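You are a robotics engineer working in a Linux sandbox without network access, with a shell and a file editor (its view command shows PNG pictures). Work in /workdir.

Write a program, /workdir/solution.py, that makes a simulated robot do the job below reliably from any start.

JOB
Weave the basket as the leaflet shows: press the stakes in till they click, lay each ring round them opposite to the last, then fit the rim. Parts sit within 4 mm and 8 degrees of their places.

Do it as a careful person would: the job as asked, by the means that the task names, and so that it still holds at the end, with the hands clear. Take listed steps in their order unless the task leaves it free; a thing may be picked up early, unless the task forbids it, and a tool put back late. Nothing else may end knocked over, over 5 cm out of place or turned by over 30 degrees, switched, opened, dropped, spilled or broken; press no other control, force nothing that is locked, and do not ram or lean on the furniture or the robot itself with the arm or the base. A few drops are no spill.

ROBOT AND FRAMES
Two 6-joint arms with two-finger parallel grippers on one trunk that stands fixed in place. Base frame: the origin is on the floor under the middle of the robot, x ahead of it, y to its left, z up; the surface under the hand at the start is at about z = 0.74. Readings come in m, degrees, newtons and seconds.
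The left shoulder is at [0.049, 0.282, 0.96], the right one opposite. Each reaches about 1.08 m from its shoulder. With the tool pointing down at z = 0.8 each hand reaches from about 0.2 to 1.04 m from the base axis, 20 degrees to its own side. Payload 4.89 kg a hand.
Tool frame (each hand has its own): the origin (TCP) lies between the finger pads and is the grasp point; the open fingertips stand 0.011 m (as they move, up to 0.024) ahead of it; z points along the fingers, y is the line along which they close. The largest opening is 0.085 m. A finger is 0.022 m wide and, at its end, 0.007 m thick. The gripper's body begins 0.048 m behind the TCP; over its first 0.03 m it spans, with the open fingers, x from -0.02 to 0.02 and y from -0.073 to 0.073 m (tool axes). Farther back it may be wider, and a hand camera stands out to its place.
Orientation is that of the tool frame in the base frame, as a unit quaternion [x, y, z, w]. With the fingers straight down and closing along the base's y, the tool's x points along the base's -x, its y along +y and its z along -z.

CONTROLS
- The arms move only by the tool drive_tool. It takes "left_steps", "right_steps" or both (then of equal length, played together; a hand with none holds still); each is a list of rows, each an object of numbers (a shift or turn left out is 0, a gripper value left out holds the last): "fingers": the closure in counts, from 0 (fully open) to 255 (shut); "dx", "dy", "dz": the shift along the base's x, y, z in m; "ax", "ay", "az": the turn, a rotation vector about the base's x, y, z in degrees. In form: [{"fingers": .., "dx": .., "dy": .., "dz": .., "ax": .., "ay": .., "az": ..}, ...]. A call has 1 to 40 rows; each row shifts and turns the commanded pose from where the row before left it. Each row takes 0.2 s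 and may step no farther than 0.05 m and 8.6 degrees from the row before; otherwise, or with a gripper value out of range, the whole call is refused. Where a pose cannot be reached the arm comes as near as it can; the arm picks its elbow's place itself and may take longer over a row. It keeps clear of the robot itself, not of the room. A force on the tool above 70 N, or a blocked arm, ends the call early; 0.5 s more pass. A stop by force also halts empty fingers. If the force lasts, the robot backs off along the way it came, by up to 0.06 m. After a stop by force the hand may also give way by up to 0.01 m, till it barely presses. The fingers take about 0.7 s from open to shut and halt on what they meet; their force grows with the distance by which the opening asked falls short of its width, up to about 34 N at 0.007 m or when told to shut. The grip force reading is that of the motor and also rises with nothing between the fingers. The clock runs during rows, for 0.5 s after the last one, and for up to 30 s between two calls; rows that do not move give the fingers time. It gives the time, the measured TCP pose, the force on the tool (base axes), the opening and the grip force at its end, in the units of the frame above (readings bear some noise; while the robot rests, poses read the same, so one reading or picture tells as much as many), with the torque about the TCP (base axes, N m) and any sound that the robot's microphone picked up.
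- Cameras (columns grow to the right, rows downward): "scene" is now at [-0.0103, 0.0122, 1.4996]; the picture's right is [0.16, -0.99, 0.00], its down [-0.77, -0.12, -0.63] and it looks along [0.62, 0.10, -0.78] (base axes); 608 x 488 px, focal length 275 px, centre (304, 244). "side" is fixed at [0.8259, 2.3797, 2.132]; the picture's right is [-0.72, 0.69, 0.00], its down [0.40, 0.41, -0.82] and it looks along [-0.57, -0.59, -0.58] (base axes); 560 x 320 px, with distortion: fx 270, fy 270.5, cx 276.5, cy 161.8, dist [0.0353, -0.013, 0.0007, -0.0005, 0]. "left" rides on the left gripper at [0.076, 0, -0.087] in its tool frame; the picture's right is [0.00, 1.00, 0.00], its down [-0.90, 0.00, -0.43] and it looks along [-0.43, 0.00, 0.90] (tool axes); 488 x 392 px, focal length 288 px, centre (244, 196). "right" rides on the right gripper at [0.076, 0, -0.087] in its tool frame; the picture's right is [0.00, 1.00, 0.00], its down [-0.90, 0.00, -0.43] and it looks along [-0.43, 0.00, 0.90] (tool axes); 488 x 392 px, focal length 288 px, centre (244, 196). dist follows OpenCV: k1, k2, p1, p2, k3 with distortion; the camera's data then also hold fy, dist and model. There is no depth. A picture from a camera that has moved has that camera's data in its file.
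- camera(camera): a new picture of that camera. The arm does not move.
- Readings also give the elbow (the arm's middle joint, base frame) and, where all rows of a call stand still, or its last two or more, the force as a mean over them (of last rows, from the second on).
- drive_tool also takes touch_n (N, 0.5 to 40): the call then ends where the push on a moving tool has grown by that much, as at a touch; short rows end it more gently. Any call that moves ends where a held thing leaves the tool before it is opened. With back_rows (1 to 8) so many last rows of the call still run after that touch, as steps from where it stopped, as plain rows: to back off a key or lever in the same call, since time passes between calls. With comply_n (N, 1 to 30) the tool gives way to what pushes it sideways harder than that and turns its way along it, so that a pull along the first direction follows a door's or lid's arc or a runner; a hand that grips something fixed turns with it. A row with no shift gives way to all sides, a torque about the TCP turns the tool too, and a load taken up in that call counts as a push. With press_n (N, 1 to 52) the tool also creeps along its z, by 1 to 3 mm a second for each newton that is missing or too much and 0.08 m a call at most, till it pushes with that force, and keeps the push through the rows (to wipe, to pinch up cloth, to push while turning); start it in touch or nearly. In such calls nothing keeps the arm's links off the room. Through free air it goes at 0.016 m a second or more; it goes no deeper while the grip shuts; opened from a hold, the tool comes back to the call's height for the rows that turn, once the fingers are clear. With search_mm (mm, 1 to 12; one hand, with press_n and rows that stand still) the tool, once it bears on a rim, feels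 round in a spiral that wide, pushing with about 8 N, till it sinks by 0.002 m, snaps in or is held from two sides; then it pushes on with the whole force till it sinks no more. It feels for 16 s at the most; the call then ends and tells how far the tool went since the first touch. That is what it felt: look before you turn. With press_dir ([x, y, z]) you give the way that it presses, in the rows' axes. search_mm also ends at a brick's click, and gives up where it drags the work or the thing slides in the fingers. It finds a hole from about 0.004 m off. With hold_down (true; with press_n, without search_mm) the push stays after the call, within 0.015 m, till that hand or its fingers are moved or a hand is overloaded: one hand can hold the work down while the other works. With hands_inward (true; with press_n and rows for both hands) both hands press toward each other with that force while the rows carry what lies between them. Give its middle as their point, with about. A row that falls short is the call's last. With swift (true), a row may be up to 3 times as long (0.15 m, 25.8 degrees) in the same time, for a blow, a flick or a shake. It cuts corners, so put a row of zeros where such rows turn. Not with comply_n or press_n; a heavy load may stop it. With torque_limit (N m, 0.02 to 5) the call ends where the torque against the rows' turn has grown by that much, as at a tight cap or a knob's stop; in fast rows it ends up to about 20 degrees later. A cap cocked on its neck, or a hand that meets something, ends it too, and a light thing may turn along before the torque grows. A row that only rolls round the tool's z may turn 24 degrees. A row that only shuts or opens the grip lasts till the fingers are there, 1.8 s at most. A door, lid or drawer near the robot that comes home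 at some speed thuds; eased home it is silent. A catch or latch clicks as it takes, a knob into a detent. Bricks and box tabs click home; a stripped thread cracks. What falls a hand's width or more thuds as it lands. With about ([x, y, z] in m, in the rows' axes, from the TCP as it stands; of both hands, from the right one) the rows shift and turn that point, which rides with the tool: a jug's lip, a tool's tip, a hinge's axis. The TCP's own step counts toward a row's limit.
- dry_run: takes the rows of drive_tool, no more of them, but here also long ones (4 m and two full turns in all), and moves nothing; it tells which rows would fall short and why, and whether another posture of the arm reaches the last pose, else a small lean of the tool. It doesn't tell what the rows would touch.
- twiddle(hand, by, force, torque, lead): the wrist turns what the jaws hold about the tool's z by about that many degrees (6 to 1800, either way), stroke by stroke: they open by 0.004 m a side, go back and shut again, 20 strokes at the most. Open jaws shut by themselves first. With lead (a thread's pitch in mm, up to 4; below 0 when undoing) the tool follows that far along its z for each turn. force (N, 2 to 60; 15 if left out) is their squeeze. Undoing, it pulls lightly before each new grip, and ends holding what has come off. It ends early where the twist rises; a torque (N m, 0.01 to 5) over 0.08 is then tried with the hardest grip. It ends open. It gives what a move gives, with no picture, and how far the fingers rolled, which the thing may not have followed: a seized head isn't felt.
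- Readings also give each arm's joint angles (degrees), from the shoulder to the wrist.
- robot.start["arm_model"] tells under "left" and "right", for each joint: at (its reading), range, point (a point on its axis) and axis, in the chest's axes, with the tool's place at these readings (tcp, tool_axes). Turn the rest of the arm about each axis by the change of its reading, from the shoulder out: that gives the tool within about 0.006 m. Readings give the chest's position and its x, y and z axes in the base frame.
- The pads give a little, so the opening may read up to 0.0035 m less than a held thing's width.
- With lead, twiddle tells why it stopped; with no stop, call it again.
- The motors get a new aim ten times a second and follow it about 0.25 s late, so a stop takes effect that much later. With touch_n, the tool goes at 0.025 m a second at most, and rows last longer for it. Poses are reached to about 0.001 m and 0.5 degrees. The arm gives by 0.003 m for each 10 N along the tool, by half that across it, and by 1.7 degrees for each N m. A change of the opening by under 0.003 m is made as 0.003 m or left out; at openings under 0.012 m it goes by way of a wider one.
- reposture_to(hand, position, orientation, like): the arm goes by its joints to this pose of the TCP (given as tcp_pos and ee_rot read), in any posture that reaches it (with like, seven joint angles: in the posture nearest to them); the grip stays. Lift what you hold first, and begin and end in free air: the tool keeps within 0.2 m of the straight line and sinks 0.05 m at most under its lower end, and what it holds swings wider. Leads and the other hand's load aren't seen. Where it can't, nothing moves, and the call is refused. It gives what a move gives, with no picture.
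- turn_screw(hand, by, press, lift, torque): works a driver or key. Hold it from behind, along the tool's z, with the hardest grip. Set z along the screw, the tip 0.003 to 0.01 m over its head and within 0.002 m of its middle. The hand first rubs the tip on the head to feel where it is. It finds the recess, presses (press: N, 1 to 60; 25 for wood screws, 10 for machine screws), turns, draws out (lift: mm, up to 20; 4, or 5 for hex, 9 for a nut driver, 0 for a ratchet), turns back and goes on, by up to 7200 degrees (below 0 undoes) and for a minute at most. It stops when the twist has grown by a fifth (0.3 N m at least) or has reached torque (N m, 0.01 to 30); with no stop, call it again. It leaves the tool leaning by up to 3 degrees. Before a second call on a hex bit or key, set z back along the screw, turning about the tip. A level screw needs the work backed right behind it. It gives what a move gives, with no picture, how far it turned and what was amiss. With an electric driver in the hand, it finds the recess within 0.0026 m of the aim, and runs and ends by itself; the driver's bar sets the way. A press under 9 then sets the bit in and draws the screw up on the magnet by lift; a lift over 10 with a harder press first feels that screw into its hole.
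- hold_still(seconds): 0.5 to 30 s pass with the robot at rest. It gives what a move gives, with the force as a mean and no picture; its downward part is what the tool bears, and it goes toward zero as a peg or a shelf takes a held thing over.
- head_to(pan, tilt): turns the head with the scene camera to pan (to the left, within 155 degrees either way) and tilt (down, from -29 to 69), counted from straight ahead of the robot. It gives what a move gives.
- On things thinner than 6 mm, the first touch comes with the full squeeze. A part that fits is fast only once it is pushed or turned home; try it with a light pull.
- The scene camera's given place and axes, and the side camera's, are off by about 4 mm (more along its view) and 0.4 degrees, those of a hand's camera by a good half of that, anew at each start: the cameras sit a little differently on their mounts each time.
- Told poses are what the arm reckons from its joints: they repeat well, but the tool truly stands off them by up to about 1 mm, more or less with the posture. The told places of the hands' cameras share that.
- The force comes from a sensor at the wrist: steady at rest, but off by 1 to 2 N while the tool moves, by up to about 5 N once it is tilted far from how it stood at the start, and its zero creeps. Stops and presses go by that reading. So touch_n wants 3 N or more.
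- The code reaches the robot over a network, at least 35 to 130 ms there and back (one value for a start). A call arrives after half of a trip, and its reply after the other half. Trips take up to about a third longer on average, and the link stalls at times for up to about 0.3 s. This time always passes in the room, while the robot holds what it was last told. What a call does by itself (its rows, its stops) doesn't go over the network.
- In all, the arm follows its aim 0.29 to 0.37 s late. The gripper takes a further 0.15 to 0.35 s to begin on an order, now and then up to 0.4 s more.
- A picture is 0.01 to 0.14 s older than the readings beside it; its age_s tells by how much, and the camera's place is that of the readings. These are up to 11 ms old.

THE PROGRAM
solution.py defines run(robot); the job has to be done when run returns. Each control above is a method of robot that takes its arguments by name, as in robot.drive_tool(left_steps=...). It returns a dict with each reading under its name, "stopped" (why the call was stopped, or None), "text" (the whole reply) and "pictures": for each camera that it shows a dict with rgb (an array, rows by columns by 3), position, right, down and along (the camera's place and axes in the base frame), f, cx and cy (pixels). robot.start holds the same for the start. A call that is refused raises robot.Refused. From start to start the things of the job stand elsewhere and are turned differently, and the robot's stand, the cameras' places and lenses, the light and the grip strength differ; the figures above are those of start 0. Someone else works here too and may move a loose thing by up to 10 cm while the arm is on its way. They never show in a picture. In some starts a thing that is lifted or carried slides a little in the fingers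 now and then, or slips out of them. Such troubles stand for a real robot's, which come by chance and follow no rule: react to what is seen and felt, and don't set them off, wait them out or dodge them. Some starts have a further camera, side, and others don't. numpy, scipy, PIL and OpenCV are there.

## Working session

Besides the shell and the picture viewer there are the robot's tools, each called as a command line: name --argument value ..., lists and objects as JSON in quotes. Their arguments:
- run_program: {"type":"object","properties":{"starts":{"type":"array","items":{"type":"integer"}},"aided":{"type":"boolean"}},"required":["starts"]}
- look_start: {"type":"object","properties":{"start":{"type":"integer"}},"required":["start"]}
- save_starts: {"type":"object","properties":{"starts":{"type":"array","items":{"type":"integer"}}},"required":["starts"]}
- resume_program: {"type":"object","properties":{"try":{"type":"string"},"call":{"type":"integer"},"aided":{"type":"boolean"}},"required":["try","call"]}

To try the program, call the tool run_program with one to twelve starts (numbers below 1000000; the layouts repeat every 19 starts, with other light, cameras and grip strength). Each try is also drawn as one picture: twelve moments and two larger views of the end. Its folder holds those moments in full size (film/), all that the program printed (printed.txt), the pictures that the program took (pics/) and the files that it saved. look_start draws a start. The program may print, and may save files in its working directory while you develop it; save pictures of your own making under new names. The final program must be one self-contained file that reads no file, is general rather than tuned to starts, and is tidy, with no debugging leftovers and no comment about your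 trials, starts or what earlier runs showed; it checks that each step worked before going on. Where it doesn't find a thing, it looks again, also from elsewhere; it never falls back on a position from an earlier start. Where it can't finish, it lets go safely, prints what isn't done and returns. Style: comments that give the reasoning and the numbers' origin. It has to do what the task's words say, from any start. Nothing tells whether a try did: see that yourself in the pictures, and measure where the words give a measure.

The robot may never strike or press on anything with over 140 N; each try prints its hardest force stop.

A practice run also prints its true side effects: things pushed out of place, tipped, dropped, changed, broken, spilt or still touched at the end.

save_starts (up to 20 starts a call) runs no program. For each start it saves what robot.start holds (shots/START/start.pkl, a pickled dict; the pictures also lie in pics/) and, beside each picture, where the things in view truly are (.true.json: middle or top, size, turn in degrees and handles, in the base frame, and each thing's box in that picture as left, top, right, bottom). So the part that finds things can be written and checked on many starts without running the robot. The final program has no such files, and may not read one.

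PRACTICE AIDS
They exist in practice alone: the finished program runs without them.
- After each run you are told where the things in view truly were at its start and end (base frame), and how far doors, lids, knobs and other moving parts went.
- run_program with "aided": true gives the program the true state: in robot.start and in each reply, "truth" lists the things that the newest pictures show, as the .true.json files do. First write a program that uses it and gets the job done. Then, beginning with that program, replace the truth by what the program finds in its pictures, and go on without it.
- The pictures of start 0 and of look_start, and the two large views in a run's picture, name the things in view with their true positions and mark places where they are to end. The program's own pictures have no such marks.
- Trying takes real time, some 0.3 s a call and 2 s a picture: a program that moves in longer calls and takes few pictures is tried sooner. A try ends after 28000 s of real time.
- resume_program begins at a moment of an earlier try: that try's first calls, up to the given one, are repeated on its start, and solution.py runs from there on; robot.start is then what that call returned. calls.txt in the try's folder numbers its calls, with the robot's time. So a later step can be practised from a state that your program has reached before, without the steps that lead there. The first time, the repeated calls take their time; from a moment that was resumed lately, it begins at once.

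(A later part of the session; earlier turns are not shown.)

```bash
cd /workdir && cat src/b_vision.py
```

```text
# ---------------------------------------------------------------- pictures

def fingertip(opening):
    """How far the fingertips stand ahead of the TCP: they swing on 57 mm links."""
    return np.sqrt(0.057 ** 2 - (opening / 2 - 0.005) ** 2) - 0.0325


def likeness(rgb, colour):
    """A number that is higher on that colour than on the table and on the other parts."""
    r, g, b = rgb[..., 0], rgb[..., 1], rgb[..., 2]
    if colour == "green":
        return 2.5 * np.maximum(g - np.maximum(r, b), 0)
    if colour == "orange":
        return np.maximum(1.7 * r - 1.2 * g - 0.3 * b, 0.2 * g)
    if colour == "wood":
        return 1.3 * r - 0.7 * b
    return np.minimum(r, g) - 1.5 * np.abs(r - g)       # white, and the stakes' cream


class View:
    """A picture with its camera's pose; tool and opening tell what the fingers hide."""

    def __init__(self, picture, mount=np.zeros(6), tool=None, opening=MAX_OPEN):
        axes = np.column_stack([picture[k] for k in ("right", "down", "along")])
        self.told = Pose(picture["position"], Rotation.from_matrix(axes).as_matrix())
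        self.camera = self.told.nudged(mount)
        self.f = picture["f"]
        self.centre = np.array([picture["cx"], picture["cy"]]) - 0.5
        self.tool, self.opening = tool, opening
        rgb = cv2.GaussianBlur(np.asarray(picture["rgb"], np.float32), (0, 0), 0.6)
        # Most of any picture is grey table or white wall, which gives the colour cast.
        some = rgb[::4, ::4].reshape(-1, 3) + 1.0
        tint = some / some.mean(1, keepdims=True)
        grey = (np.ptp(tint, axis=1) < 0.35) & (some.min(1) > 30) & (some.max(1) < 240)
        cast = np.median(tint[grey], 0) if grey.any() else np.ones(3, np.float32)
        self.rgb = np.minimum(rgb / cast, 250 / cast.max())     # what is overexposed stays white

    def project(self, points):
        local = (points - self.camera.p) @ self.camera.R
        return self.centre + self.f * local[..., :2] / np.maximum(local[..., 2:], 1e-3)

    def pixel_size(self, points):
        return np.maximum((points - self.camera.p) @ self.camera.R[:, 2], 1e-3) / self.f

    def sample(self, picture, points):
        """The values that a map of this picture has where the points appear."""
        at = np.clip(self.project(points), -1e4, 1e4).astype(np.float32).reshape(-1, 2)
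        grid = np.resize(at, (len(at) // 1024 + 1, 1024, 2))
        found = cv2.remap(picture, grid, None, cv2.INTER_LINEAR, borderMode=cv2.BORDER_REPLICATE)
        depth = picture.shape[2:]
        return found.reshape((-1,) + depth)[:len(at)].reshape(points.shape[:-1] + depth)

    def colours(self, points):
        return self.sample(self.rgb, points)

    def shows(self, points):
        """Which points lie in the picture and not behind the hand's own fingers."""
        at = self.project(points)
        seen = ((at > 3) & (at < np.array(self.rgb.shape[1::-1]) - 4)).all(-1)
        if self.tool is None:
            return seen
        ray = self.tool.inverse()(points) - CAMERA_AT
        for x in (0.013, 0.0, -0.012):      # front, middle and back of the fingers
            share = (x - CAMERA_AT[0]) / np.minimum(ray[..., 0], -1e-6)
            out = np.abs(share * ray[..., 1]) - self.opening / 2
            back = fingertip(self.opening) - CAMERA_AT[2] - share * ray[..., 2]
            seen &= ~((share < 1) & (back > -0.003) & ((out > -0.001) | (back > 0.06))
                      & (out < 0.016 + 1.2 * np.maximum(back - 0.025, 0)))
        return seen

    def plan(self, middle, half, cell):
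        """A square of the level plane through middle: its points, colours and which show."""
        steps = np.arange(-round(half / cell), round(half / cell) + 1) * cell
        points = np.stack(np.meshgrid(steps, steps, [0.0], indexing="ij"), -1)[:, :, 0] + middle
        return points, self.colours(points), self.shows(points)


# ------------------------------------------------------------------ shapes

def loop(radius, count, middle=(0.0, 0.0, 0.0)):
    """A closed curve with the material on its left; a hole is such a loop reversed."""
    return np.reshape(radius, (-1, 1)) * heading(np.arange(count) * 360.0 / count) + middle


def outward_of(curve):
    return unit(np.cross(np.roll(curve, -1, 0) - np.roll(curve, 1, 0), UP))


class Flat:
    """A part with upright walls.  Its origin is the middle of its top face."""

    darker = 0.25       # how much an edge counts that has more of the part's colour outside

    def __init__(self, name, colour, period, height, walls, holes=()):
        self.name, self.colour, self.period, self.height = name, colour, period, height
        self.curves = list(walls) + list(holes)
        self.top = np.vstack(self.curves)
        self.out = np.vstack([outward_of(c) for c in self.curves])
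        self.walled = np.arange(len(self.top)) < sum(len(w) for w in walls)
        self.face = (self.top - 0.0012 * self.out)[self.walled]
        self.inside = self.face - 0.004 * UP
        self.body = np.vstack([self.top[self.walled] - depth * UP
                               for depth in np.linspace(0, height, 2 + int(height / 0.012))])

    def outline(self, eye):
        """Edge points as seen from eye, their normals across the sight line, their weights.

        Where a wall faces the eye its foot is the silhouette, and its top edge only a
        crease in one colour, which counts for little."""
        facing = ((eye - self.top) * self.out).sum(1) > 0
        foot = facing & self.walled
        points = np.vstack([self.top, self.top[foot] - self.height * UP])
        along = np.cross(UP, np.vstack([self.out, self.out[foot]]))
        weights = np.r_[np.where(foot, 0.0, 1.0), np.full(foot.sum(), 0.6)]
        keep = weights > 0
        return points[keep], unit(np.cross(along, eye - points))[keep], weights[keep]

    def righted(self, pose):
        """The same pose, told with the upper face as the top."""
        return pose if pose.R[2, 2] >= 0 else pose.nudged([0, 0, -self.height, 180, 0, 0])

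    def lying(self, middle, yaw):
        """The pose of the part when it lies flat on the table point middle."""
        return Pose(middle + self.height * UP, turn("z", yaw))

    def template(self, yaw, cell):
        half = int((np.linalg.norm(self.top, axis=1).max() + 0.008) / cell)
        picture = np.zeros((2 * half + 1,) * 2, np.uint8)
        curves = [np.int32(16 * ((c @ turn("z", yaw).T)[:, 1::-1] / cell + half))
                  for c in self.curves]
        return np.float32(cv2.fillPoly(picture, curves, 255, cv2.LINE_AA, 4))


class Rod:
    """A stake.  Its origin is its chamfered foot, and z runs to its point."""

    name, colour = "stake", "cream"
    period = 15.0       # it is round, so this is only the step in which grasps are tried

    def __init__(self, darker):
        self.darker = darker    # how much an edge counts where the stake is darker than its ground
        profile = ((0.0, 0.0023), (0.0022, STAKE_R), (STAKE_L - STAKE_POINT, STAKE_R),
                   (STAKE_L, 0.0007))
        self.skin = np.vstack([loop(r, 16, z * UP) for z, r in profile])
        self.face = self.inside = np.outer(np.linspace(0.004, STAKE_L - STAKE_POINT, 20), UP)
        self.body = np.vstack([loop(STAKE_R, 4, z * UP) for z in np.linspace(0, STAKE_L, 19)])

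    def outline(self, eye):
        """The convex hull of the skin; its short sides give the two ends their weight."""
        ahead = unit(STAKE_L / 2 * UP - eye)
        side = unit(np.cross(ahead, UP + 1e-6))
        rays = self.skin - eye
        flat = np.c_[rays @ side, rays @ np.cross(ahead, side)] / (rays @ ahead)[:, None]
        hull = self.skin[cv2.convexHull(np.float32(1000 * flat), returnPoints=False).ravel()]
        edges = np.roll(hull, -1, 0) - hull
        pieces = np.ceil(np.linalg.norm(edges, axis=1) / 0.003).astype(int)
        shares = np.concatenate([(np.arange(n) + 0.5) / n for n in pieces])
        along = np.repeat(edges, pieces, 0)
        points = np.repeat(hull, pieces, 0) + shares[:, None] * along
        return points, unit(np.cross(along, points - eye)), np.ones(len(points))

    def righted(self, pose):
        """The same pose, told with a level y axis."""
        return Pose(pose.p, turn("z", bearing(pose.R[:, 2])) @ turn("y", pose.tilt))

    def lying(self, middle, yaw):
        """The pose of the stake when it lies on the table point middle, pointing to yaw."""
        foot = middle + STAKE_R * UP - STAKE_L / 2 * heading(yaw)
        return Pose(foot, turn("z", yaw) @ turn("y", 90.0))


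class Fence:
    """The eight stakes as they stand in the base, in the base's frame."""

    colour, darker = "cream", 1.0

    @staticmethod
    def outline(eye):
        feet = HOLES - HOLE_DEPTH * UP
        points, normals, weights = zip(*(STAKE.outline(eye - foot) for foot in feet))
        points = [some + foot for some, foot in zip(points, feet)]
        return np.vstack(points), np.vstack(normals), np.concatenate(weights)


def wavy_ring(colour):
    half = RING_WALL / 2 * outward_of(RING_LINE)
    return Flat(colour + " ring", colour, 90.0, RING_H,
                [RING_LINE + half, (RING_LINE - half)[::-1]])


def rectangle(half_x, half_y):
    corners = np.array([[1, -1, 0], [1, 1, 0], [-1, 1, 0], [-1, -1, 0]]) * [half_x, half_y, 0]
    return np.vstack([np.linspace(a, b, 24, endpoint=False)
                      for a, b in zip(corners, np.roll(corners, -1, 0))])


HOLES = loop(CIRCLE_R, 8)
RING_LINE = loop(CIRCLE_R + RING_WAVE * np.cos(np.arange(96) * np.pi / 12), 96)
# A base hole shows as a dark spot a little inside its chamfer.
BASE = Flat("base", "wood", 45.0, HOLE_DEPTH, [loop(BASE_R, 64)],
            [loop(0.0039, 16, h - 0.0008 * UP)[::-1] for h in HOLES])
RIM = Flat("rim", "green", 45.0, RIM_H, [loop(RIM_OUT, 72), loop(RIM_IN, 48)[::-1]],
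           [loop(RIM_HOLE_R, 16, h)[::-1] for h in HOLES])
BLOCK = Flat("block", "wood", 180.0, BLOCK_H, [rectangle(*BLOCK_HALF)])
RINGS = {colour: wavy_ring(colour) for colour in RING_ORDER}
STAKE, STAKE_OVER_HOLE = Rod(0.8), Rod(0.25)


# ----------------------------------------------------------------- fitting

BY_QUALITY = operator.itemgetter(1)     # finds are pairs of a pose and a number from 0 to 1


def find_edges(shape, pose, view, reach):
    """Search reach pixels to both sides of the shape's outline for the picture's edges.

    Gives the outline's points and normals, how far off each edge lies, how far it
    is to be trusted (0 to 1) and the size of a pixel there."""
    points, normals, weights = shape.outline(pose.inverse()(view.camera.p))
    points, normals = pose(points), normals @ pose.R.T
    seen = view.shows(points)
    points, normals, weights = points[seen], normals[seen], weights[seen]
    pixel = view.pixel_size(points)
    steps = np.arange(-np.ceil(2 * reach) - 2, np.ceil(2 * reach) + 3) / 2
    rgb = view.colours(points[:, None] + (pixel[:, None] * steps)[..., None] * normals[:, None])
    change = np.linalg.norm(rgb[:, 2:] - rgb[:, :-2], axis=2) / (rgb.mean((1, 2))[:, None] + 40)
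    # An edge at which the part's colour ends is preferred: that keeps apart the two
    # sides of a thin wall.
    like = likeness(rgb, shape.colour)
    merit = change * np.where(like[:, 2:] < like[:, :-2], 1.0, shape.darker)
    before, here, after = change[:, :-2], change[:, 1:-1], change[:, 2:]
    merit = merit[:, 1:-1] * ((here >= before) & (here >= after))
    best = np.arange(len(points)), (merit * np.exp(-(steps[2:-2] / reach) ** 2)).argmax(1)
    between = (after - before)[best] / np.maximum(4 * (2 * here - before - after)[best], 1e-6)
    offsets = (steps[2:-2][best[1]] + np.clip(between, -0.25, 0.25)) * pixel
    # Grain and mottling change the colour by a few hundredths a pixel, edges by more.
    trust = np.clip((merit[best] - 0.03) / 0.08, 0, 1)
    return points, normals, offsets, trust, weights, pixel


def sensitivity(frame, points, normals):
    """How far the points move along their normals for each number of frame.nudged."""
    points, normals = frame.inverse()(points), normals @ frame.R
    return np.c_[normals, np.radians(np.cross(points, normals))]


def agreement(shape, pose, views):
    """The share of the visible outline that has an edge within about a pixel."""
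    hits, count = 0.0, 0.0
    for view in views:
        _, _, offsets, trust, weights, pixel = find_edges(shape, pose, view, 2.5)
        hits += (weights * trust * np.exp(-0.5 * (offsets / pixel / 1.2) ** 2)).sum()
        count += weights.sum()
    return hits / max(count, 40.0)


def fit(shape, views, guess, spread, reach=0.004, frame=None, start=np.zeros(6)):
    """The pose near guess whose outline lies on the pictures' edges, and its agreement.

    spread tells how far (three shifts, three turns, in the axes of frame) the part may
    be from the guess, and reach how far off its edges are sought at first."""
    frame = frame or guess
    within, spread, step = frame.inverse() * guess, np.asarray(spread, float), np.array(start)
    for share in (1.0, 0.7, 0.5, 0.3, 0.0, 0.0):
        moved = frame.nudged(step)
        rows, wanted = [np.diag(1 / spread)], [-step / spread]
        for view in views:
            pixels = max(2.5, share * reach / view.pixel_size(guess.p))
            points, normals, offsets, trust, weights, pixel = find_edges(
                shape, moved * within, view, pixels)
            slopes = sensitivity(moved, points, normals)
            weights = np.sqrt(weights * trust / (1 + (3 * offsets / pixel / pixels) ** 2)) / pixel
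            rows.append(slopes * weights[:, None])
            wanted.append(offsets * weights)
        step = step + np.linalg.lstsq(np.vstack(rows), np.concatenate(wanted), rcond=None)[0]
    pose = frame.nudged(step) * within
    return pose, agreement(shape, pose, views)


def best_fit(shape, views, guesses, spread, reach=0.004):
    return max((fit(shape, views, guess, spread, reach) for guess in guesses), key=BY_QUALITY)


def calibrate(views, base):
    """The camera's mounting error and the base's pose that suit all views together.

    A mounting error turns with the hand while the base stays put, so views from
    different sides tell the two apart."""
    poses = [fit(BASE, [view], base, (0.01, 0.01, 0.005, 0.3, 0.3, 3.0), 0.006)[0] for view in views]
    sightings = []
    for view, pose in zip(views, poses):
        points, normals, offsets, trust, weights, pixel = find_edges(BASE, pose, view, 2.5)
        found = view.camera.inverse()(points + offsets[:, None] * normals)
        sightings.append((view, pose.inverse()(points), found,
                          normals @ view.camera.R * (trust * weights / pixel)[:, None]))

    def errors(x):
        rows = [x / ((0.003,) * 3 + (0.3,) * 3 + (0.02, 0.02, 0.02, 0.05, 0.05, 10.0))]
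        for view, points, found, normals in sightings:
            seen = view.told.nudged(x[:6]).inverse() * base.nudged(x[6:])
            rows.append(((seen(points) - found) * normals).sum(1))
        return np.concatenate(rows)

    x = least_squares(errors, np.zeros(12), loss="soft_l1", f_scale=0.5, x_scale="jac").x
    for view in views:
        view.camera = view.told.nudged(x[:6])
    base = base.nudged(x[6:])
    return x[:6], Pose(base.p, turn("z", base.yaw))


LYING = (0.01, 0.01, 1e-6, 0.001, 0.001, 20.0)      # spread of a part that lies flat
ANYHOW = (0.01, 0.01, 0.01, 15.0, 15.0, 20.0)


def has_its_colour(shape, pose, views):
    """Whether the part is green, pale or orange-brown, as it should be."""
    inside = pose(shape.inside)
    seen = np.vstack([view.colours(inside)[view.shows(inside)] for view in views])
    if len(seen) < 8:
        return False
    # Top faces are often overexposed: what is near that is left out, up to two thirds of it.
    seen = seen[seen.max(1) <= max(210, np.percentile(seen.max(1), 33))]
    r, g, b = np.median(seen / (seen.mean(1, keepdims=True) + 5), 0)
    return {"green": g - max(r, b) > 0.06,
            "orange": r - g > 0.08 and r - b > 0.15,
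            "white": abs(r - g) < 0.08 and abs(r - b) < 0.2,
            "cream": -0.08 < r - g < 0.16 and -0.12 < r - b < 0.55,
            "wood": r > g - 0.05}[shape.colour]


def sharpened(picture, fine, coarse):
    return cv2.GaussianBlur(picture, (0, 0), fine) - cv2.GaussianBlur(picture, (0, 0), coarse)


def spot(shape, view, middle, half, count, cell=0.002):
    """The best matches of a level shape whose top is at middle's height, with their scores.

    A score is the correlation with the shape's plan times the agreement of its edges."""
    points, rgb, shown = view.plan(middle, half, cell)
    like = sharpened(likeness(rgb, shape.colour), 0.7, 5.0) * shown
    like = np.float32(np.tanh(like / 30))       # so that a part in shadow counts as much
    scores, yaws = np.full(like.shape, -1.0), np.zeros(like.shape)
    for yaw in np.arange(0.0, shape.period, 7.5):
        template = np.tanh(sharpened(shape.template(yaw, cell), 1.0, 5.0) / 30)
        energy = cv2.boxFilter(like ** 2, -1, template.shape) + 0.01
        score = cv2.filter2D(like, -1, template) / np.sqrt(
            energy * template.size * (template ** 2).sum())
        yaws[score > scores] = yaw
        scores = np.maximum(scores, score)
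    matches = []
    for _ in range(count):
        at = np.unravel_index(scores.argmax(), scores.shape)
        pose = Pose(points[at], turn("z", wrap(yaws[at], shape.period)))
        for reach in (2.5 * cell, 0.002):
            pose, quality = fit(shape, [view], pose, LYING, reach)
        if has_its_colour(shape, pose, [view]):
            matches.append((pose, scores[at] * quality))
        scores[level_distance(points, points[at]) < 0.03] = -1.0
    return sorted(matches, key=BY_QUALITY, reverse=True)


def base_by_holes(view, guess):
    """The base within 4 cm of guess, found by its eight dark holes, and its agreement.

    From close by its outline alone misleads, for the step under it shows more clearly."""
    points, rgb, _ = view.plan(guess.p, 0.08, 0.001)
    dark = np.sqrt(cv2.morphologyEx(rgb.mean(2), cv2.MORPH_BLACKHAT, np.ones((11, 11))))
    yaws = np.arange(-20.0, 23.0, 2.5)
    scores = np.array([
        sum(np.roll(dark, step, (0, 1))
            for step in np.int32(np.round(-1000 * HOLES @ turn("z", yaw)[:2].T)))
        for yaw in yaws])[:, 40:-40, 40:-40]
    best, *at = np.unravel_index(scores.argmax(), scores.shape)
    return fit(BASE, [view], Pose(points[at[0] + 40, at[1] + 40], turn("z", yaws[best])), LYING)


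def stakes_in(block):
    return [block * Pose([x, y, BLOCK_FLOOR - BLOCK_H]) for x, y in BLOCK_SLOTS]


def held_flat(shape, view, guess, pinch):
    """The pose of a ring or rim that may have swivelled between the pads, or None."""
    for pitches in ((0, 6, -6), range(-36, 37, 6)):
        pose, quality = max((fit(shape, [view], guess, (0.002, 0.0005, 0.002, 0.5, 6.0, 2.0), 0.003,
                                 pinch, [0, 0, 0, 0, pitch, 0]) for pitch in pitches),
                            key=BY_QUALITY)
        if quality > 0.55:
            return pose
    return None


def held_stake(views, held, pinch):
    """The pose in the tool frame of a stake that may have swivelled about pinch, or None.

    Flat pads leave it no sideways play, so it only looks longer or shorter.  Its end is
    the edge that keeps its place in pictures from several heights."""
    eye = views[0].tool.inverse()(views[0].camera.p)
    side, foot = pinch.R[:, 1], held(STAKE.skin[:32])
    onward = unit(np.cross(side, held.p - eye))
    end = foot[(foot @ onward).argmax()]
    steps = np.arange(-60, 61) * views[0].pixel_size(views[0].tool(end)) / 2
    line = end + steps[:, None] * onward
    change = np.ones(len(steps))
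    for view in views:
        rgb = np.mean([view.colours(view.tool(line + y * side)) for y in (-0.001, 0, 0.001)], 0)
        change *= 0.01 + 2 * np.linalg.norm(np.gradient(rgb, axis=0), axis=1) / (rgb.mean() + 40)
    change **= 1 / len(views)
    best = 2 + (change / (1 + (steps / 0.012) ** 2))[2:-2].argmax()
    if change[best] < 0.04:
        return None
    seen = np.average(line[best - 2:best + 3], 0, change[best - 2:best + 3] ** 4)
    across, end = unit(np.cross(side, seen - eye)), held.inverse()(end)
    for _ in range(3):
        slope = sensitivity(pinch, held([end]), across[None])[0, 4]
        pitch = np.clip((seen - held(end)) @ across / slope, -8, 8)
        held = pinch.nudged([0, 0, 0, 0, pitch, 0]) * pinch.inverse() * held
    return held


def lies_at(shape, views, place):
    """Whether a ring or the rim is seen in its place, to the job's 4 mm and within 5 degrees.

    The layer below draws the fit down, so only a rise counts against it."""
    pose, quality = fit(shape, views, place, (0.002, 0.002, 0.003, 2, 2, 2), 0.002)
    return (quality > 0.48 and has_its_colour(shape, pose, views) and pose.angle_to(place) < 5
            and np.hypot(level_distance(pose.p, place.p), max(pose.p[2] - place.p[2], 0)) < 0.004)


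def refine(shape, views, guess):
    """Fit a part that may lie anyhow; of a stake, also tell the point from the foot."""
    if shape is not STAKE:
        return best_fit(shape, views, [guess, fit(shape, views, guess, ANYHOW, 0.007)[0]], ANYHOW)
    # A stake's long sides fit wherever it is slid to, so its ends have to be tried out.
    pose, _ = best_fit(shape, views, [guess.nudged([0, 0, 0.007 * step, 0, 0, 0])
                                      for step in range(-5, 6)], ANYHOW)
    return best_fit(shape, views, [pose.nudged([0, 0, slide + flip * STAKE_L, flip * 180, 0, 0])
                                   for slide in (-0.005, 0, 0.005) for flip in (0, 1)], ANYHOW)


def bands(shape, view):
    """A map, from 0 to 1, of where a picture from about 0.3 m shows a band like the part's."""
    if shape is not STAKE:
        like = likeness(view.rgb, shape.colour)
        wide = 35 if shape is RIM else 15       # pixels: more than the band spans
        streaks = cv2.morphologyEx(like, cv2.MORPH_TOPHAT,
                                   cv2.getStructuringElement(cv2.MORPH_ELLIPSE, (wide, wide)))
        return np.clip(5 * (streaks / (np.abs(like) + 40) - 0.08), 0, 1)
    # A stake may be lighter or darker than its ground.  It has two straight edges 7 px apart.
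    rgb, best = np.log(view.rgb + 30), 0.0
    for x, y, _ in heading(np.arange(0.0, 180.0, 12.0)):
        line = np.zeros((21, 21), np.float32)
        line[np.int32(10.5 + np.arange(-10, 11) * y), np.int32(10.5 + np.arange(-10, 11) * x)] = 1
        smooth = cv2.filter2D(rgb, -1, line / line.sum())
        across = [cv2.warpAffine(smooth, np.float32([[1, 0, -step * y], [0, 1, step * x]]), None,
                                 borderMode=cv2.BORDER_REPLICATE) for step in (-5.5, -1.2, 1.2, 5.5)]
        one, within, other = np.linalg.norm(np.diff(across, axis=0), axis=3)
        best = np.maximum(best, np.minimum(one, other) - within / 2)
    return cv2.dilate(np.clip(4 * (best - 0.05), 0, 1), np.ones((3, 3)))


def votes(shape, views, points):
    """For each point in space, how far all views show a band like the part's there."""
    total, count = np.zeros(points.shape[:-1]), np.zeros(points.shape[:-1])
    for view in views:
        shown = view.shows(points)
        total += shown * np.log(0.1 + 0.9 * view.sample(bands(shape, view), points))
        count += shown
    return np.maximum(np.exp(total / np.maximum(count, 1)) - 0.1, 0) * (count >= 3)


def hunt(shape, views, middle, bench):
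    """Seek a fallen part in any pose above the table point middle, by several views.

    Random poses through the best-voted points are thinned out and shaken in turn, and
    the last few fitted to the edges.  What the bench already knows is left out."""
    cell, random = 0.004, np.random.default_rng(0)
    corner, size = middle - [0.2, 0.2, 0.0], np.array([101, 101, 38])
    points = corner + cell * np.moveaxis(np.indices(size), 0, -1)
    volume = votes(shape, views, points)
    volume *= np.isinf(cKDTree(bench.bodies()).query(points, distance_upper_bound=0.0045)[0])
    volume *= cKDTree(bench.clutter[:, :2]).query(points[:, :, :1, :2])[0] > 0.008
    volume[[0, -1]] = volume[:, [0, -1]] = volume[:, :, [0, -1]] = 0
    chance = volume.ravel() ** 5 + 1e-12
    count = 40000
    seeds = points.reshape(-1, 3)[random.choice(chance.size, count, p=chance / chance.sum())]
    face = shape.face[::max(1, len(shape.face) // 25)]
    centre = shape.face.mean(0)
    # A ring mostly comes to rest nearly flat.  A stake is laid through a second voted point.
    slope = random.normal(0, 1, count) * random.choice([3.0, 15.0, 45.0], count)
    spins = random.uniform(0, 360, (2, count))
    if shape is STAKE:
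        chords = seeds[random.integers(count, size=(count, 8))] - seeds[:, None]
        x, y, z = chords[np.arange(count), np.abs(np.linalg.norm(chords, axis=2) - 0.05).argmin(1)].T
        slope, spins[1] = np.degrees([np.arctan2(np.hypot(x, y), z), np.arctan2(y, x)])
    axes = Rotation.from_euler("zyz", np.c_[spins[0], slope, spins[1]], degrees=True).as_matrix()
    places = seeds - np.einsum("nij,nj->ni", axes, random.choice(face - centre, count))
    for blur in (1.0, 0.8, 0.6, 0.4):
        at = (places[:, None] + (face - centre) @ axes.transpose(0, 2, 1) - corner) / cell
        scores = map_coordinates(volume, at.T, order=1).mean(0)
        order = np.argsort(-scores)
        # At most five from each 2 cm cube, so that one false lead cannot crowd out the rest.
        taken, best = {}, []
        for i in order[:6000]:
            cube = tuple(np.int32(places[i] // 0.02))
            taken[cube] = taken.get(cube, 0) + 1
            if taken[cube] <= 5 and len(best) < 300:
                best.append(i)
        leads = [Pose(places[i] - axes[i] @ centre, axes[i]) for i in best]
        shake = random.normal(0, blur, (len(best), 40, 6)) * (np.arange(40) > 0)[:, None]
        shake, best = shake.reshape(-1, 6), np.repeat(best, 40)
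        slides = shake[:, :3] * (0.002, 0.002, 0.012 if shape is STAKE else 0.002)
        places = places[best] + np.einsum("nij,nj->ni", axes[best], slides)
        axes = Rotation.from_rotvec(3 * shake[:, 3:], degrees=True).as_matrix() @ axes[best]
    rough = []
    while leads and len(rough) < 30:
        rough.append(fit(shape, views, leads[0], ANYHOW))
        tried = cKDTree(leads[0](shape.face))
        leads = [pose for pose in leads if tried.query(pose(face))[0].mean() > 0.005]
    rough = [pose for pose, _ in sorted(rough, key=BY_QUALITY, reverse=True)
             if has_its_colour(shape, pose, views) and not bench.is_known(shape, pose)]
    return sorted((refine(shape, views, pose) for pose in rough[:5]), key=BY_QUALITY, reverse=True)


def not_table(view):
    """A mask of what is too coloured or too bright to be the grey table."""
    top, low = view.rgb.max(2), view.rgb.min(2)
    mask = (top - low > 0.16 * top + 6) | (low > min(2.2 * np.percentile(top, 35), 180))
    mask = cv2.dilate(np.uint8(mask), np.ones((5, 5)))
    # A small grey patch enclosed by a thing, like the mouth of a cup, belongs to it.
    _, patches, sizes, _ = cv2.connectedComponentsWithStats(1 - mask)
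    return np.float32((mask > 0) | (sizes[patches, cv2.CC_STAT_AREA] < 2500))


def clutter_in(views, middle):
    """Points inside whatever stands on the table around the table point middle.

    Each column rises until some view sees through it to the bare table."""
    steps = np.arange(-0.55, 0.55, 0.008)
    points = middle + np.stack(np.meshgrid(steps[35:-20], steps, np.arange(0, 0.3, 0.012)), -1)
    seen, solid = np.zeros(points.shape[:-1]), np.ones(points.shape[:-1], bool)
    for view in views:
        shown = view.shows(points)
        seen += shown
        solid &= ~shown | (view.sample(not_table(view), points) > 0.5)
    return points[np.logical_and.accumulate(solid, 2) & (seen[:, :, :1] >= 2)]
```

```bash
cd /workdir && cat src/c_arm.py src/d_plan.py
```

```text
# -------------------------------------------------------------------- arms

class Arm:
    """One arm with its gripper and camera."""

    def __init__(self, robot, side):
        self.robot, self.side = robot, side
        self.outward = 1.0 if side == "left" else -1.0
        self.pivot = np.add(robot.start["chest position"],
                            robot.start["arm_model"][side]["point"][0])
        self.mount = np.zeros(6)    # the camera's true place, as a nudge of the told one
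        self.base = None            # the basket's base as this arm reckons it
        self.holding = 0.0          # the width of what the fingers hold
        self.note(robot.start)

    def note(self, reply):
        self.pose = Pose(reply[self.side + "_tcp_pos"],
                         Rotation.from_quat(reply[self.side + "_ee_rot"]).as_matrix())
        self.width = reply[self.side + "_grip_width"]
        self.stopped = reply["stopped"] or ""
        self.clicked = "snap" in str(reply.get("heard", ""))

    def drive(self, rows, **options):
        self.note(self.robot.drive_tool(**{self.side + "_steps": rows}, **options))
        shrunk = self.holding - self.width > min(0.003, self.holding / 2)
        if self.holding and (shrunk or "left the tool" in self.stopped):
            self.holding = 0.0
            raise Slipped

    def look(self):
        picture = self.robot.camera(camera=self.side)["pictures"][self.side]
        return View(picture, self.mount, self.pose, self.width)

    def facing(self, point):
        return bearing(point - self.pivot)

    def twist(self, pose):
        """The hand's yaw away from the arm's own plane: nearly the last joint's angle."""
        plane = self.facing(pose.p) + self.outward * 11.0   # the wrist is set 0.133 m inward
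        return wrap(pose.yaw - plane)

    def wrist(self, pose):
        """How far the forearm's end is ahead of and above the shoulder (arm model's links)."""
        wrist = pose.p - 0.242 * pose.R[:, 2] - self.pivot
        level = max(np.hypot(wrist[0], wrist[1]), 0.14)
        ahead = heading(bearing(wrist) + self.outward * np.degrees(np.arcsin(0.133 / level)))
        across = unit(np.array([-pose.R[2, 2], pose.R[:, 2] @ ahead]))
        return np.array([wrist @ ahead, wrist[2]]) - 0.1 * across

    def strain(self, pose):
        """A cost for stretching and twisting the arm so; infinite where it cannot."""
        wrist, twist = self.wrist(pose), abs(self.twist(pose))
        stretch = np.linalg.norm(wrist)
        if not 0.2 < stretch <= REACH or twist > 160 or self.pivot[2] + wrist[1] < CLEAR_Z + 0.03:
            return np.inf
        return 2.0 * stretch + 0.6 * (twist / 160) ** 2

    def drawn_in(self, pose):
        """The pose, brought toward the shoulder as far as the reach demands."""
        excess = np.linalg.norm(self.wrist(pose)) - REACH
        return pose.shifted(-1.15 * max(excess, 0.0) * heading(self.facing(pose.p)))

    def path(self, start, goal, step):
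        """Poses along a straight line, turning the way that keeps off the wrist's stop."""
        needed = (self.twist(goal) - self.twist(start)
                  + wrap(self.facing(goal.p) - self.facing(start.p)))
        yaw = needed + wrap(goal.yaw - start.yaw - needed)
        tilt = Rotation.from_matrix(turn("z", -yaw) @ goal.R @ start.R.T).as_rotvec(degrees=True)
        count = int(np.ceil(max(np.linalg.norm(goal.p - start.p) / step,
                                (abs(yaw) + np.linalg.norm(tilt)) / 8.0, 1)))
        return [self.drawn_in(Pose(
            start.p + share * (goal.p - start.p),
            turn("z", share * yaw) @ Pose().nudged(np.r_[0, 0, 0, share * tilt]).R @ start.R))
            for share in np.arange(1, count + 1) / count]

    def move(self, *goals, step=0.035, opening=None, **options):
        """Go through the poses; tell whether the last was come to without a stop."""
        poses = [self.pose]
        for goal in goals:
            poses += self.path(poses[-1], goal, step)
        steps = [np.r_[b.p - a.p, Rotation.from_matrix(b.R @ a.R.T).as_rotvec(degrees=True)]
                 for a, b in zip(poses, poses[1:])]
        # The arm lags by a third of a second: ease out, so that the reading is settled.
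        steps[-1:] = [steps[-1] * share for share in (0.7, 0.3, 0.0)]
        rows = [dict(zip(("dx", "dy", "dz", "ax", "ay", "az"), map(float, s))) for s in steps]
        if opening is not None:
            rows[0]["fingers"] = self.counts(opening)
        for first in range(0, len(rows), 40):
            self.drive(rows[first:first + 40], **options)
            if self.stopped:
                return False
        return np.linalg.norm(self.pose.p - goals[-1].p) < 0.004

    def settle(self, goal):
        """Take out what is left of a move's error, down to the joints' stiction."""
        for _ in range(2):
            if np.linalg.norm(self.pose.p - goal.p) > 0.0004 or self.pose.angle_to(goal) > 0.2:
                self.move(goal, step=0.005)

    def travel(self, goal, clear=CLEAR_Z, opening=None):
        """Go up to the height clear, across while the fingers are set, and down to the goal."""
        if self.pose.p[2] < clear - 0.005:
            self.move(self.pose.at_height(clear))
        return self.move(goal.at_height(max(goal.p[2], clear)), goal, opening=opening)

    @staticmethod
    def counts(opening):
        return int(round(255 * (1 - np.clip(opening / MAX_OPEN, 0, 1))))

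    def fingers(self, opening):
        self.drive([{"fingers": self.counts(opening)}, {}])

    def viewpoint(self, target, distance, yaw, lean=0.0):
        """The pose that has the target in mid picture, seen yaw off the arm's own side."""
        axes = hand_axes(self.facing(target) + yaw, lean)
        return self.drawn_in(Pose(target - axes @ (CAMERA_AT + distance * CAMERA_AXIS), axes))

    def park(self):
        """Wait before the own shoulder, out of the other arm's way and the head's view."""
        rest = Pose([self.pivot[0] + 0.31, self.pivot[1] + 0.16 * self.outward, TABLE_Z + 0.3],
                    FINGERS_DOWN)
        if np.linalg.norm(self.pose.p - rest.p) > 0.02:
            self.travel(rest, opening=MAX_OPEN)


# ------------------------------------------------------------------- grips

# held: the part's pose in the tool frame; pinch: where the pads touch it; width: of the
# part there; opening: before and after; cost: 0 for the surest; ready: whether the part
# can be put in the basket from this grip, or only be laid flat for a better one.
Grip = namedtuple("Grip", "held pinch width opening cost ready")
Plan = namedtuple("Plan", "arm grip tool seat")


def grip_at(point, axes, pinch, *rest):
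    """The grip in which the pads' point pinch lies on the part's point, with these tool axes."""
    return Grip(Pose(point - axes @ pinch, axes).inverse(), Pose(pinch), *rest)


def hand_boxes(width, opening):
    """What the hand sweeps between two openings: x, |y|, z from, then x, |y|, z to."""
    near, y, tip = 500 * width, 500 * opening, 1000 * fingertip(width)
    return np.array([                                       # mm, from pictures of the hand
        (-11, near, tip - 38, 11, y + 7, tip),              # pad
        (-7, near, tip - 40, 7, y + 13.5, tip - 5),         # its back
        (-15, near + 2, tip - 57, 15, y + 36, tip - 40),    # knuckle
        (-7, near + 20, -97, 7, 65 + y / 4, -35),           # outer link
        (-20, 0, -98, 20, 42, -49),                         # palm
        (-57, 0, -125, 95, 17, -82),                        # cable box and camera
        (-42, 0, -290, 42, 42, -98),                        # body and wrist
    ]) / 1000


def gaps(tool, boxes, points):
    """How far the points near the hand are from each of its boxes; 0 inside."""
    local = tool.inverse()(points)
    local[:, 1] = np.abs(local[:, 1])
    local = local[((local > boxes[:, :3].min(0) - 0.02) & (local < boxes[:, 3:].max(0) + 0.02))
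                  .all(1)]
    beyond = np.maximum(boxes[:, None, :3] - local, local - boxes[:, None, 3:])
    return np.linalg.norm(np.maximum(beyond, 0), axis=2)


def undersides(tool, boxes):
    """The height of each box's lowest corner."""
    low = boxes[:, [0, 4, 2]] * [1, -1, 1]
    return tool.p[2] + np.minimum(low * tool.R[2], boxes[:, 3:] * tool.R[2]).sum(1)


def way_in(tool):
    """The steepest way down along the pads."""
    return unit(tool.R[2, 1] * tool.R[:, 1] - UP)


def pinches(line, count, breadth, height):
    """Grips on a band, at the first points of its middle line, that get it out of a corner.

    Rolled ones are for a part that hangs askew on the stakes; they reach 4 mm deeper."""
    grips = []
    for (point, out), side, roll, lean in itertools.product(
            zip(line[:count], outward_of(line)), (90, -90), range(-90, 91, 30), (0, 35, -35)):
        axes = turn("z", bearing(out) + side) @ turn("x", roll) @ hand_axes(0.0, lean)
        width = np.abs(heading(float(roll))) @ [breadth, height, 0]
        pinch = [-0.007 * np.sign(lean), 0, 0.0165 if roll else 0.0205]
        grips.append(grip_at(point - 0.003 * UP, axes, pinch, width, width + 0.014,
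                             abs(lean) / 70 + abs(roll) / 90, False))
    return grips


def ring_grips():
    # Across two lobes from outside, where the pads pass between the stakes, with the
    # fingertips 2.5 mm off the table.  Flat pads find the curved wall about 5 mm broad.
    return [grip_at(0.0215 * heading(45.0) - 0.0035 * UP, hand_axes(45.0), [0, 0, 0.010],
                    0.076, MAX_OPEN, 0.0, True)] + pinches(RING_LINE[::4], 6, 0.005, RING_H)


def rim_grips():
    # On the band between two holes, the fingertips 1.5 mm above its underside.
    return [grip_at(0.039 * heading(22.5) - 0.003 * UP, hand_axes(22.5 + side), [0, 0, 0.0207],
                    0.0216, 0.036, 0.0, True)
            for side in (90, -90)] + pinches(loop(0.039, 24), 3, 0.0216, RIM_H)


def stake_grips():
    # Only the pads' last 3 mm reach round a stake that lies on the table.  A grip is ready
    # where the foot points to the camera's side and the hand stays above the table once
    # the stake is upright.
    on_pads = (([0, 0, 0.014], 0.0), ([0, 0, 0.0215], 0.5),
               ([-0.0088, 0, 0.0223], 1.0), ([0.0088, 0, 0.0223], 1.0))
    return [grip_at(height * UP, hand_axes(0.0, lean), pinch, 0.007, 0.018,
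                    cost + 10 * abs(height - 0.074), 10 < lean < 65)
            for lean, (pinch, cost), height in itertools.product(
                range(-165, 180, 15), on_pads, np.arange(0.008, 0.1, 0.011))]


def roomy(shape, grips):
    """The grips in which the rest of the part stays clear of the links and the palm."""
    return [grip for grip in grips if 0.005 < gaps(
        Pose(), hand_boxes(grip.width, grip.opening)[3:], grip.held(shape.body)).min(initial=1.0)]


GRIPS = {STAKE: roomy(STAKE, stake_grips()), RIM: roomy(RIM, rim_grips()),
         **{ring: roomy(ring, ring_grips()) for ring in RINGS.values()}}
# An upright stake is taken just under its point, so that the knuckles clear its neighbours.
# The lean shows its foot to the camera and adds reach.
TOP_GRIPS = [grip_at(0.0906 * UP, hand_axes(0.0, lean), [0.003, 0, 0.012], 0.007, 0.018, cost, True)
             for lean, cost in ((15.0, 0.0), (30.0, 1.5))]
# Not grips, but planned like them: shut fingertips set down just off either end of a stake.
SHOVES = [grip_at(height * UP, turn("y", 90.0) @ hand_axes(yaw, lean),
                  [-0.009 * np.sign(lean), 0, 0.024], 0.0, 0.0, abs(lean) / 60, False)
          for height, yaw, lean in itertools.product(
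              (-0.018, STAKE_L + 0.018), range(0, 360, 45), (0, 35, -35))]


# ------------------------------------------------------------------- bench

class Part:
    """A loose part of the kit, in the pose in which it was last seen or let go."""

    def __init__(self, shape, pose, astray=False):
        self.shape, self.pose = shape, pose
        self.astray = astray    # it has to be sought, beginning near pose
        self.place = None       # its pose on the base, once it is fitted
        self.views = []         # pictures from several sides of how it lies
        self.missed = []        # points at which it seemed to lie, but did not
        self.failed = []        # tool poses in which it could not be grasped
        self.grip = self.held = None

    @property
    def middle(self):
        return self.pose(self.shape.face.mean(0))

    @property
    def standing(self):
        return self.shape is STAKE and self.pose.tilt < 4.0


class Bench:
    """What is known to stand on the table."""

    def __init__(self, base):
        self.base, self.table = base, base.p[2] - BASE_H
        self.parts, self.clutter = [], np.zeros((0, 3))
        self.fixed = np.zeros((0, 3))
        self.add_fixed(base, loop(BASE_R, 80), HOLE_DEPTH)
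        self.add_fixed(base.shifted(-HOLE_DEPTH * UP), loop(STAND_R, 100), BASE_H - HOLE_DEPTH)

    def add_fixed(self, top, curve, height):
        # The top is set 1.5 mm low, since fingertips may touch it to get a thing off it.
        face = [curve * share - 0.0015 * UP for share in np.linspace(0.1, 1, 12)]
        walls = [curve - depth * UP for depth in np.arange(0.008, height, 0.007)]
        self.fixed = np.vstack([self.fixed, top(np.vstack(face + walls))])

    def on_table(self, point):
        return np.array([point[0], point[1], self.table])

    def bodies(self, but=None):
        """Points on the kit's fixed and loose things, but for one part."""
        return np.vstack([self.fixed] + [part.pose(part.shape.body) for part in self.parts
                                         if part is not but and not part.astray])

    def is_known(self, shape, pose):
        """Whether a part that is already known has its middle there."""
        middle = Part(shape, pose).middle
        return any(np.linalg.norm(part.middle - middle) < 0.015 and not part.astray
                   for part in self.parts)

    def sift_clutter(self):
        """Drop the clutter that is only the kit's own things, whose true shape is known."""
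        keep = cKDTree(self.bodies()[:, :2]).query(self.clutter[:, :2])[0] > 0.02
        for part in self.parts:
            keep &= part.astray | (level_distance(self.clutter, part.middle) > 0.03)
        self.clutter = self.clutter[keep]

    def risk(self, tool, boxes, bodies):
        """A cost for the hand's nearness to things; infinite where it would hit the kit.

        Clutter only counts as a cost, for its heights are overstated."""
        low = undersides(tool, boxes) - self.table
        if low[:2].min() < -0.0005 or low[2:].min() < 0.008:
            return np.inf
        room = gaps(tool, boxes, bodies).min(1, initial=0.02)
        if room.min() == 0:
            return np.inf
        brushed = (gaps(tool, boxes, self.clutter) < 0.008).any(0).sum()
        return (0.002 / (room + 0.001) - 0.002 / 0.021).sum() + 0.6 * np.log1p(brushed)

    def best_tool(self, arm, grip, poses, bodies, limit=np.inf, failed=()):
        """Of the part's poses, the one that the arm serves best in this grip, and the cost."""
        boxes, to_tool, options = hand_boxes(grip.width, grip.opening), grip.held.inverse(), []
        for pose in poses:
            tool = pose * to_tool
            # The hand comes from above: it leans 62 degrees at most, its pads' line 25.
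            if tool.R[2, 2] < -0.47 and abs(tool.R[2, 1]) < 0.43:
                again = sum(np.linalg.norm(tool.p - f.p) < 0.015 and tool.angle_to(f) < 20
                            for f in failed)
                cost = max(arm.strain(tool), arm.strain(tool.shifted(0.04 * UP))) + 1.5 * again
                options.append((cost, pose, tool))
        least, best = limit, None
        for cost, pose, tool in sorted(options, key=lambda option: option[0]):
            if cost >= least:
                break
            cost += self.risk(tool, boxes, bodies)
            if cost < least and self.risk(tool.shifted(-0.04 * way_in(tool)), boxes, bodies) < np.inf:
                least, best = cost, pose
        return best, (least if best else np.inf)

    def plan(self, arms, part, place, grips):
        """Choose arm, grip, the tool's pose at the part, and the seat: where to let it go.

        The first arm is preferred.  Place and seat are in the frame of the basket's base.
        The seat is None where the part had better be laid flat somewhere else first."""
        def alike(pose):
            return [pose.spun(a) for a in np.arange(0.0, 360.0, part.shape.period)]

        if part.shape is not STAKE:
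            # The palm must stay off the stakes' points; the lower rings slide the rest.
            place = place.at_height(max(place.p[2], STAKE_L - HOLE_DEPTH - 0.0425))
        bodies, least, best = self.bodies(part), np.inf, None
        detour = np.inf if part.standing else 4.0       # the cost of laying it down first
        for grip, arm in itertools.product(sorted(grips, key=lambda g: g.cost), arms):
            pose, cost = self.best_tool(arm, grip, alike(part.pose), bodies,
                                        least - grip.cost - (1.0 if grip.ready else detour),
                                        part.failed)
            if pose:
                turned, more = self.best_tool(
                    arm, grip, alike(arm.base * place) if grip.ready else [], bodies, detour)
                cost += grip.cost + min(more, detour) + 0.4 * arms.index(arm)
                if cost < least:
                    seat = turned and arm.base.inverse() * turned
                    least, best = cost, Plan(arm, grip, pose * grip.held.inverse(), seat)
        return best

    def resting_pose(self, arms, part, place):
        """A pose 2 cm above free table where the first arm can lay down the part it holds.

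        If it can be had, it is one from which the next grasp leads straight to the place."""
        shape, arm, bodies = part.shape, arms[0], self.bodies(part)
        spots = np.array([self.on_table(self.base.p) + radius * heading(float(angle))
                          for radius in (0.15, 0.18, 0.21, 0.24) for angle in range(75, 286, 15)])
        room = cKDTree(np.vstack([bodies, self.clutter])[:, :2]).query(spots[:, :2])[0]
        spots = spots[np.argsort(0.05 * level_distance(spots, arm.pose.p) - np.minimum(room, 0.1))]
        ready, poses = [grip for grip in GRIPS[shape] if grip.ready and grip.cost < 1.15], []
        for middle, yaw in itertools.product(spots[:4], np.arange(0.0, 360.0, 30.0)):
            flat = shape.lying(middle, yaw)
            poses.append(self.best_tool(arm, part.grip, [
                flat.spun(spin).shifted(0.02 * UP) for spin in (0, 180)], bodies)[0])
            onward = poses[-1] and self.plan(arms, Part(shape, flat), place, ready)
            if onward and onward.seat:
                return poses[-1]
        # What is held too steeply to be laid flat is stood on its lower end.
        steep = arm.pose * part.held
        return next(filter(None, poses),
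                    steep.shifted(spots[0] + 0.02 * UP - min(steep(shape.face), key=UP.dot)))

    def lowest_way(self, arm, part, goal):
        """The two ends of the lowest level way to goal that leaves room for hand and load.

        A part that slips out low down stays near and knocks nothing over."""
        things = np.vstack([self.bodies(part), self.clutter])
        tree, boxes = cKDTree(things), hand_boxes(part.grip.width, part.grip.width)
        load = part.held(part.shape.body)
        for z in np.arange(max(arm.pose.p[2] + 0.035, goal.p[2]), CLEAR_Z + 0.2, 0.012):
            ends = [arm.drawn_in(pose.at_height(z)) for pose in (arm.pose, goal)]
            way = ends[:1] + arm.path(*ends, 0.006)
            lowest = min(tool(load)[:, 2].min() for tool in way)
            if lowest > CLEAR_Z - 0.02 or lowest > self.table + 0.02 and all(
                    tree.query(tool(load))[0].min() > 0.011
                    and gaps(tool, boxes, things).min(initial=1.0) > 0.008 for tool in way):
                return ends
        return arm.pose, goal.at_height(arm.pose.p[2])
```

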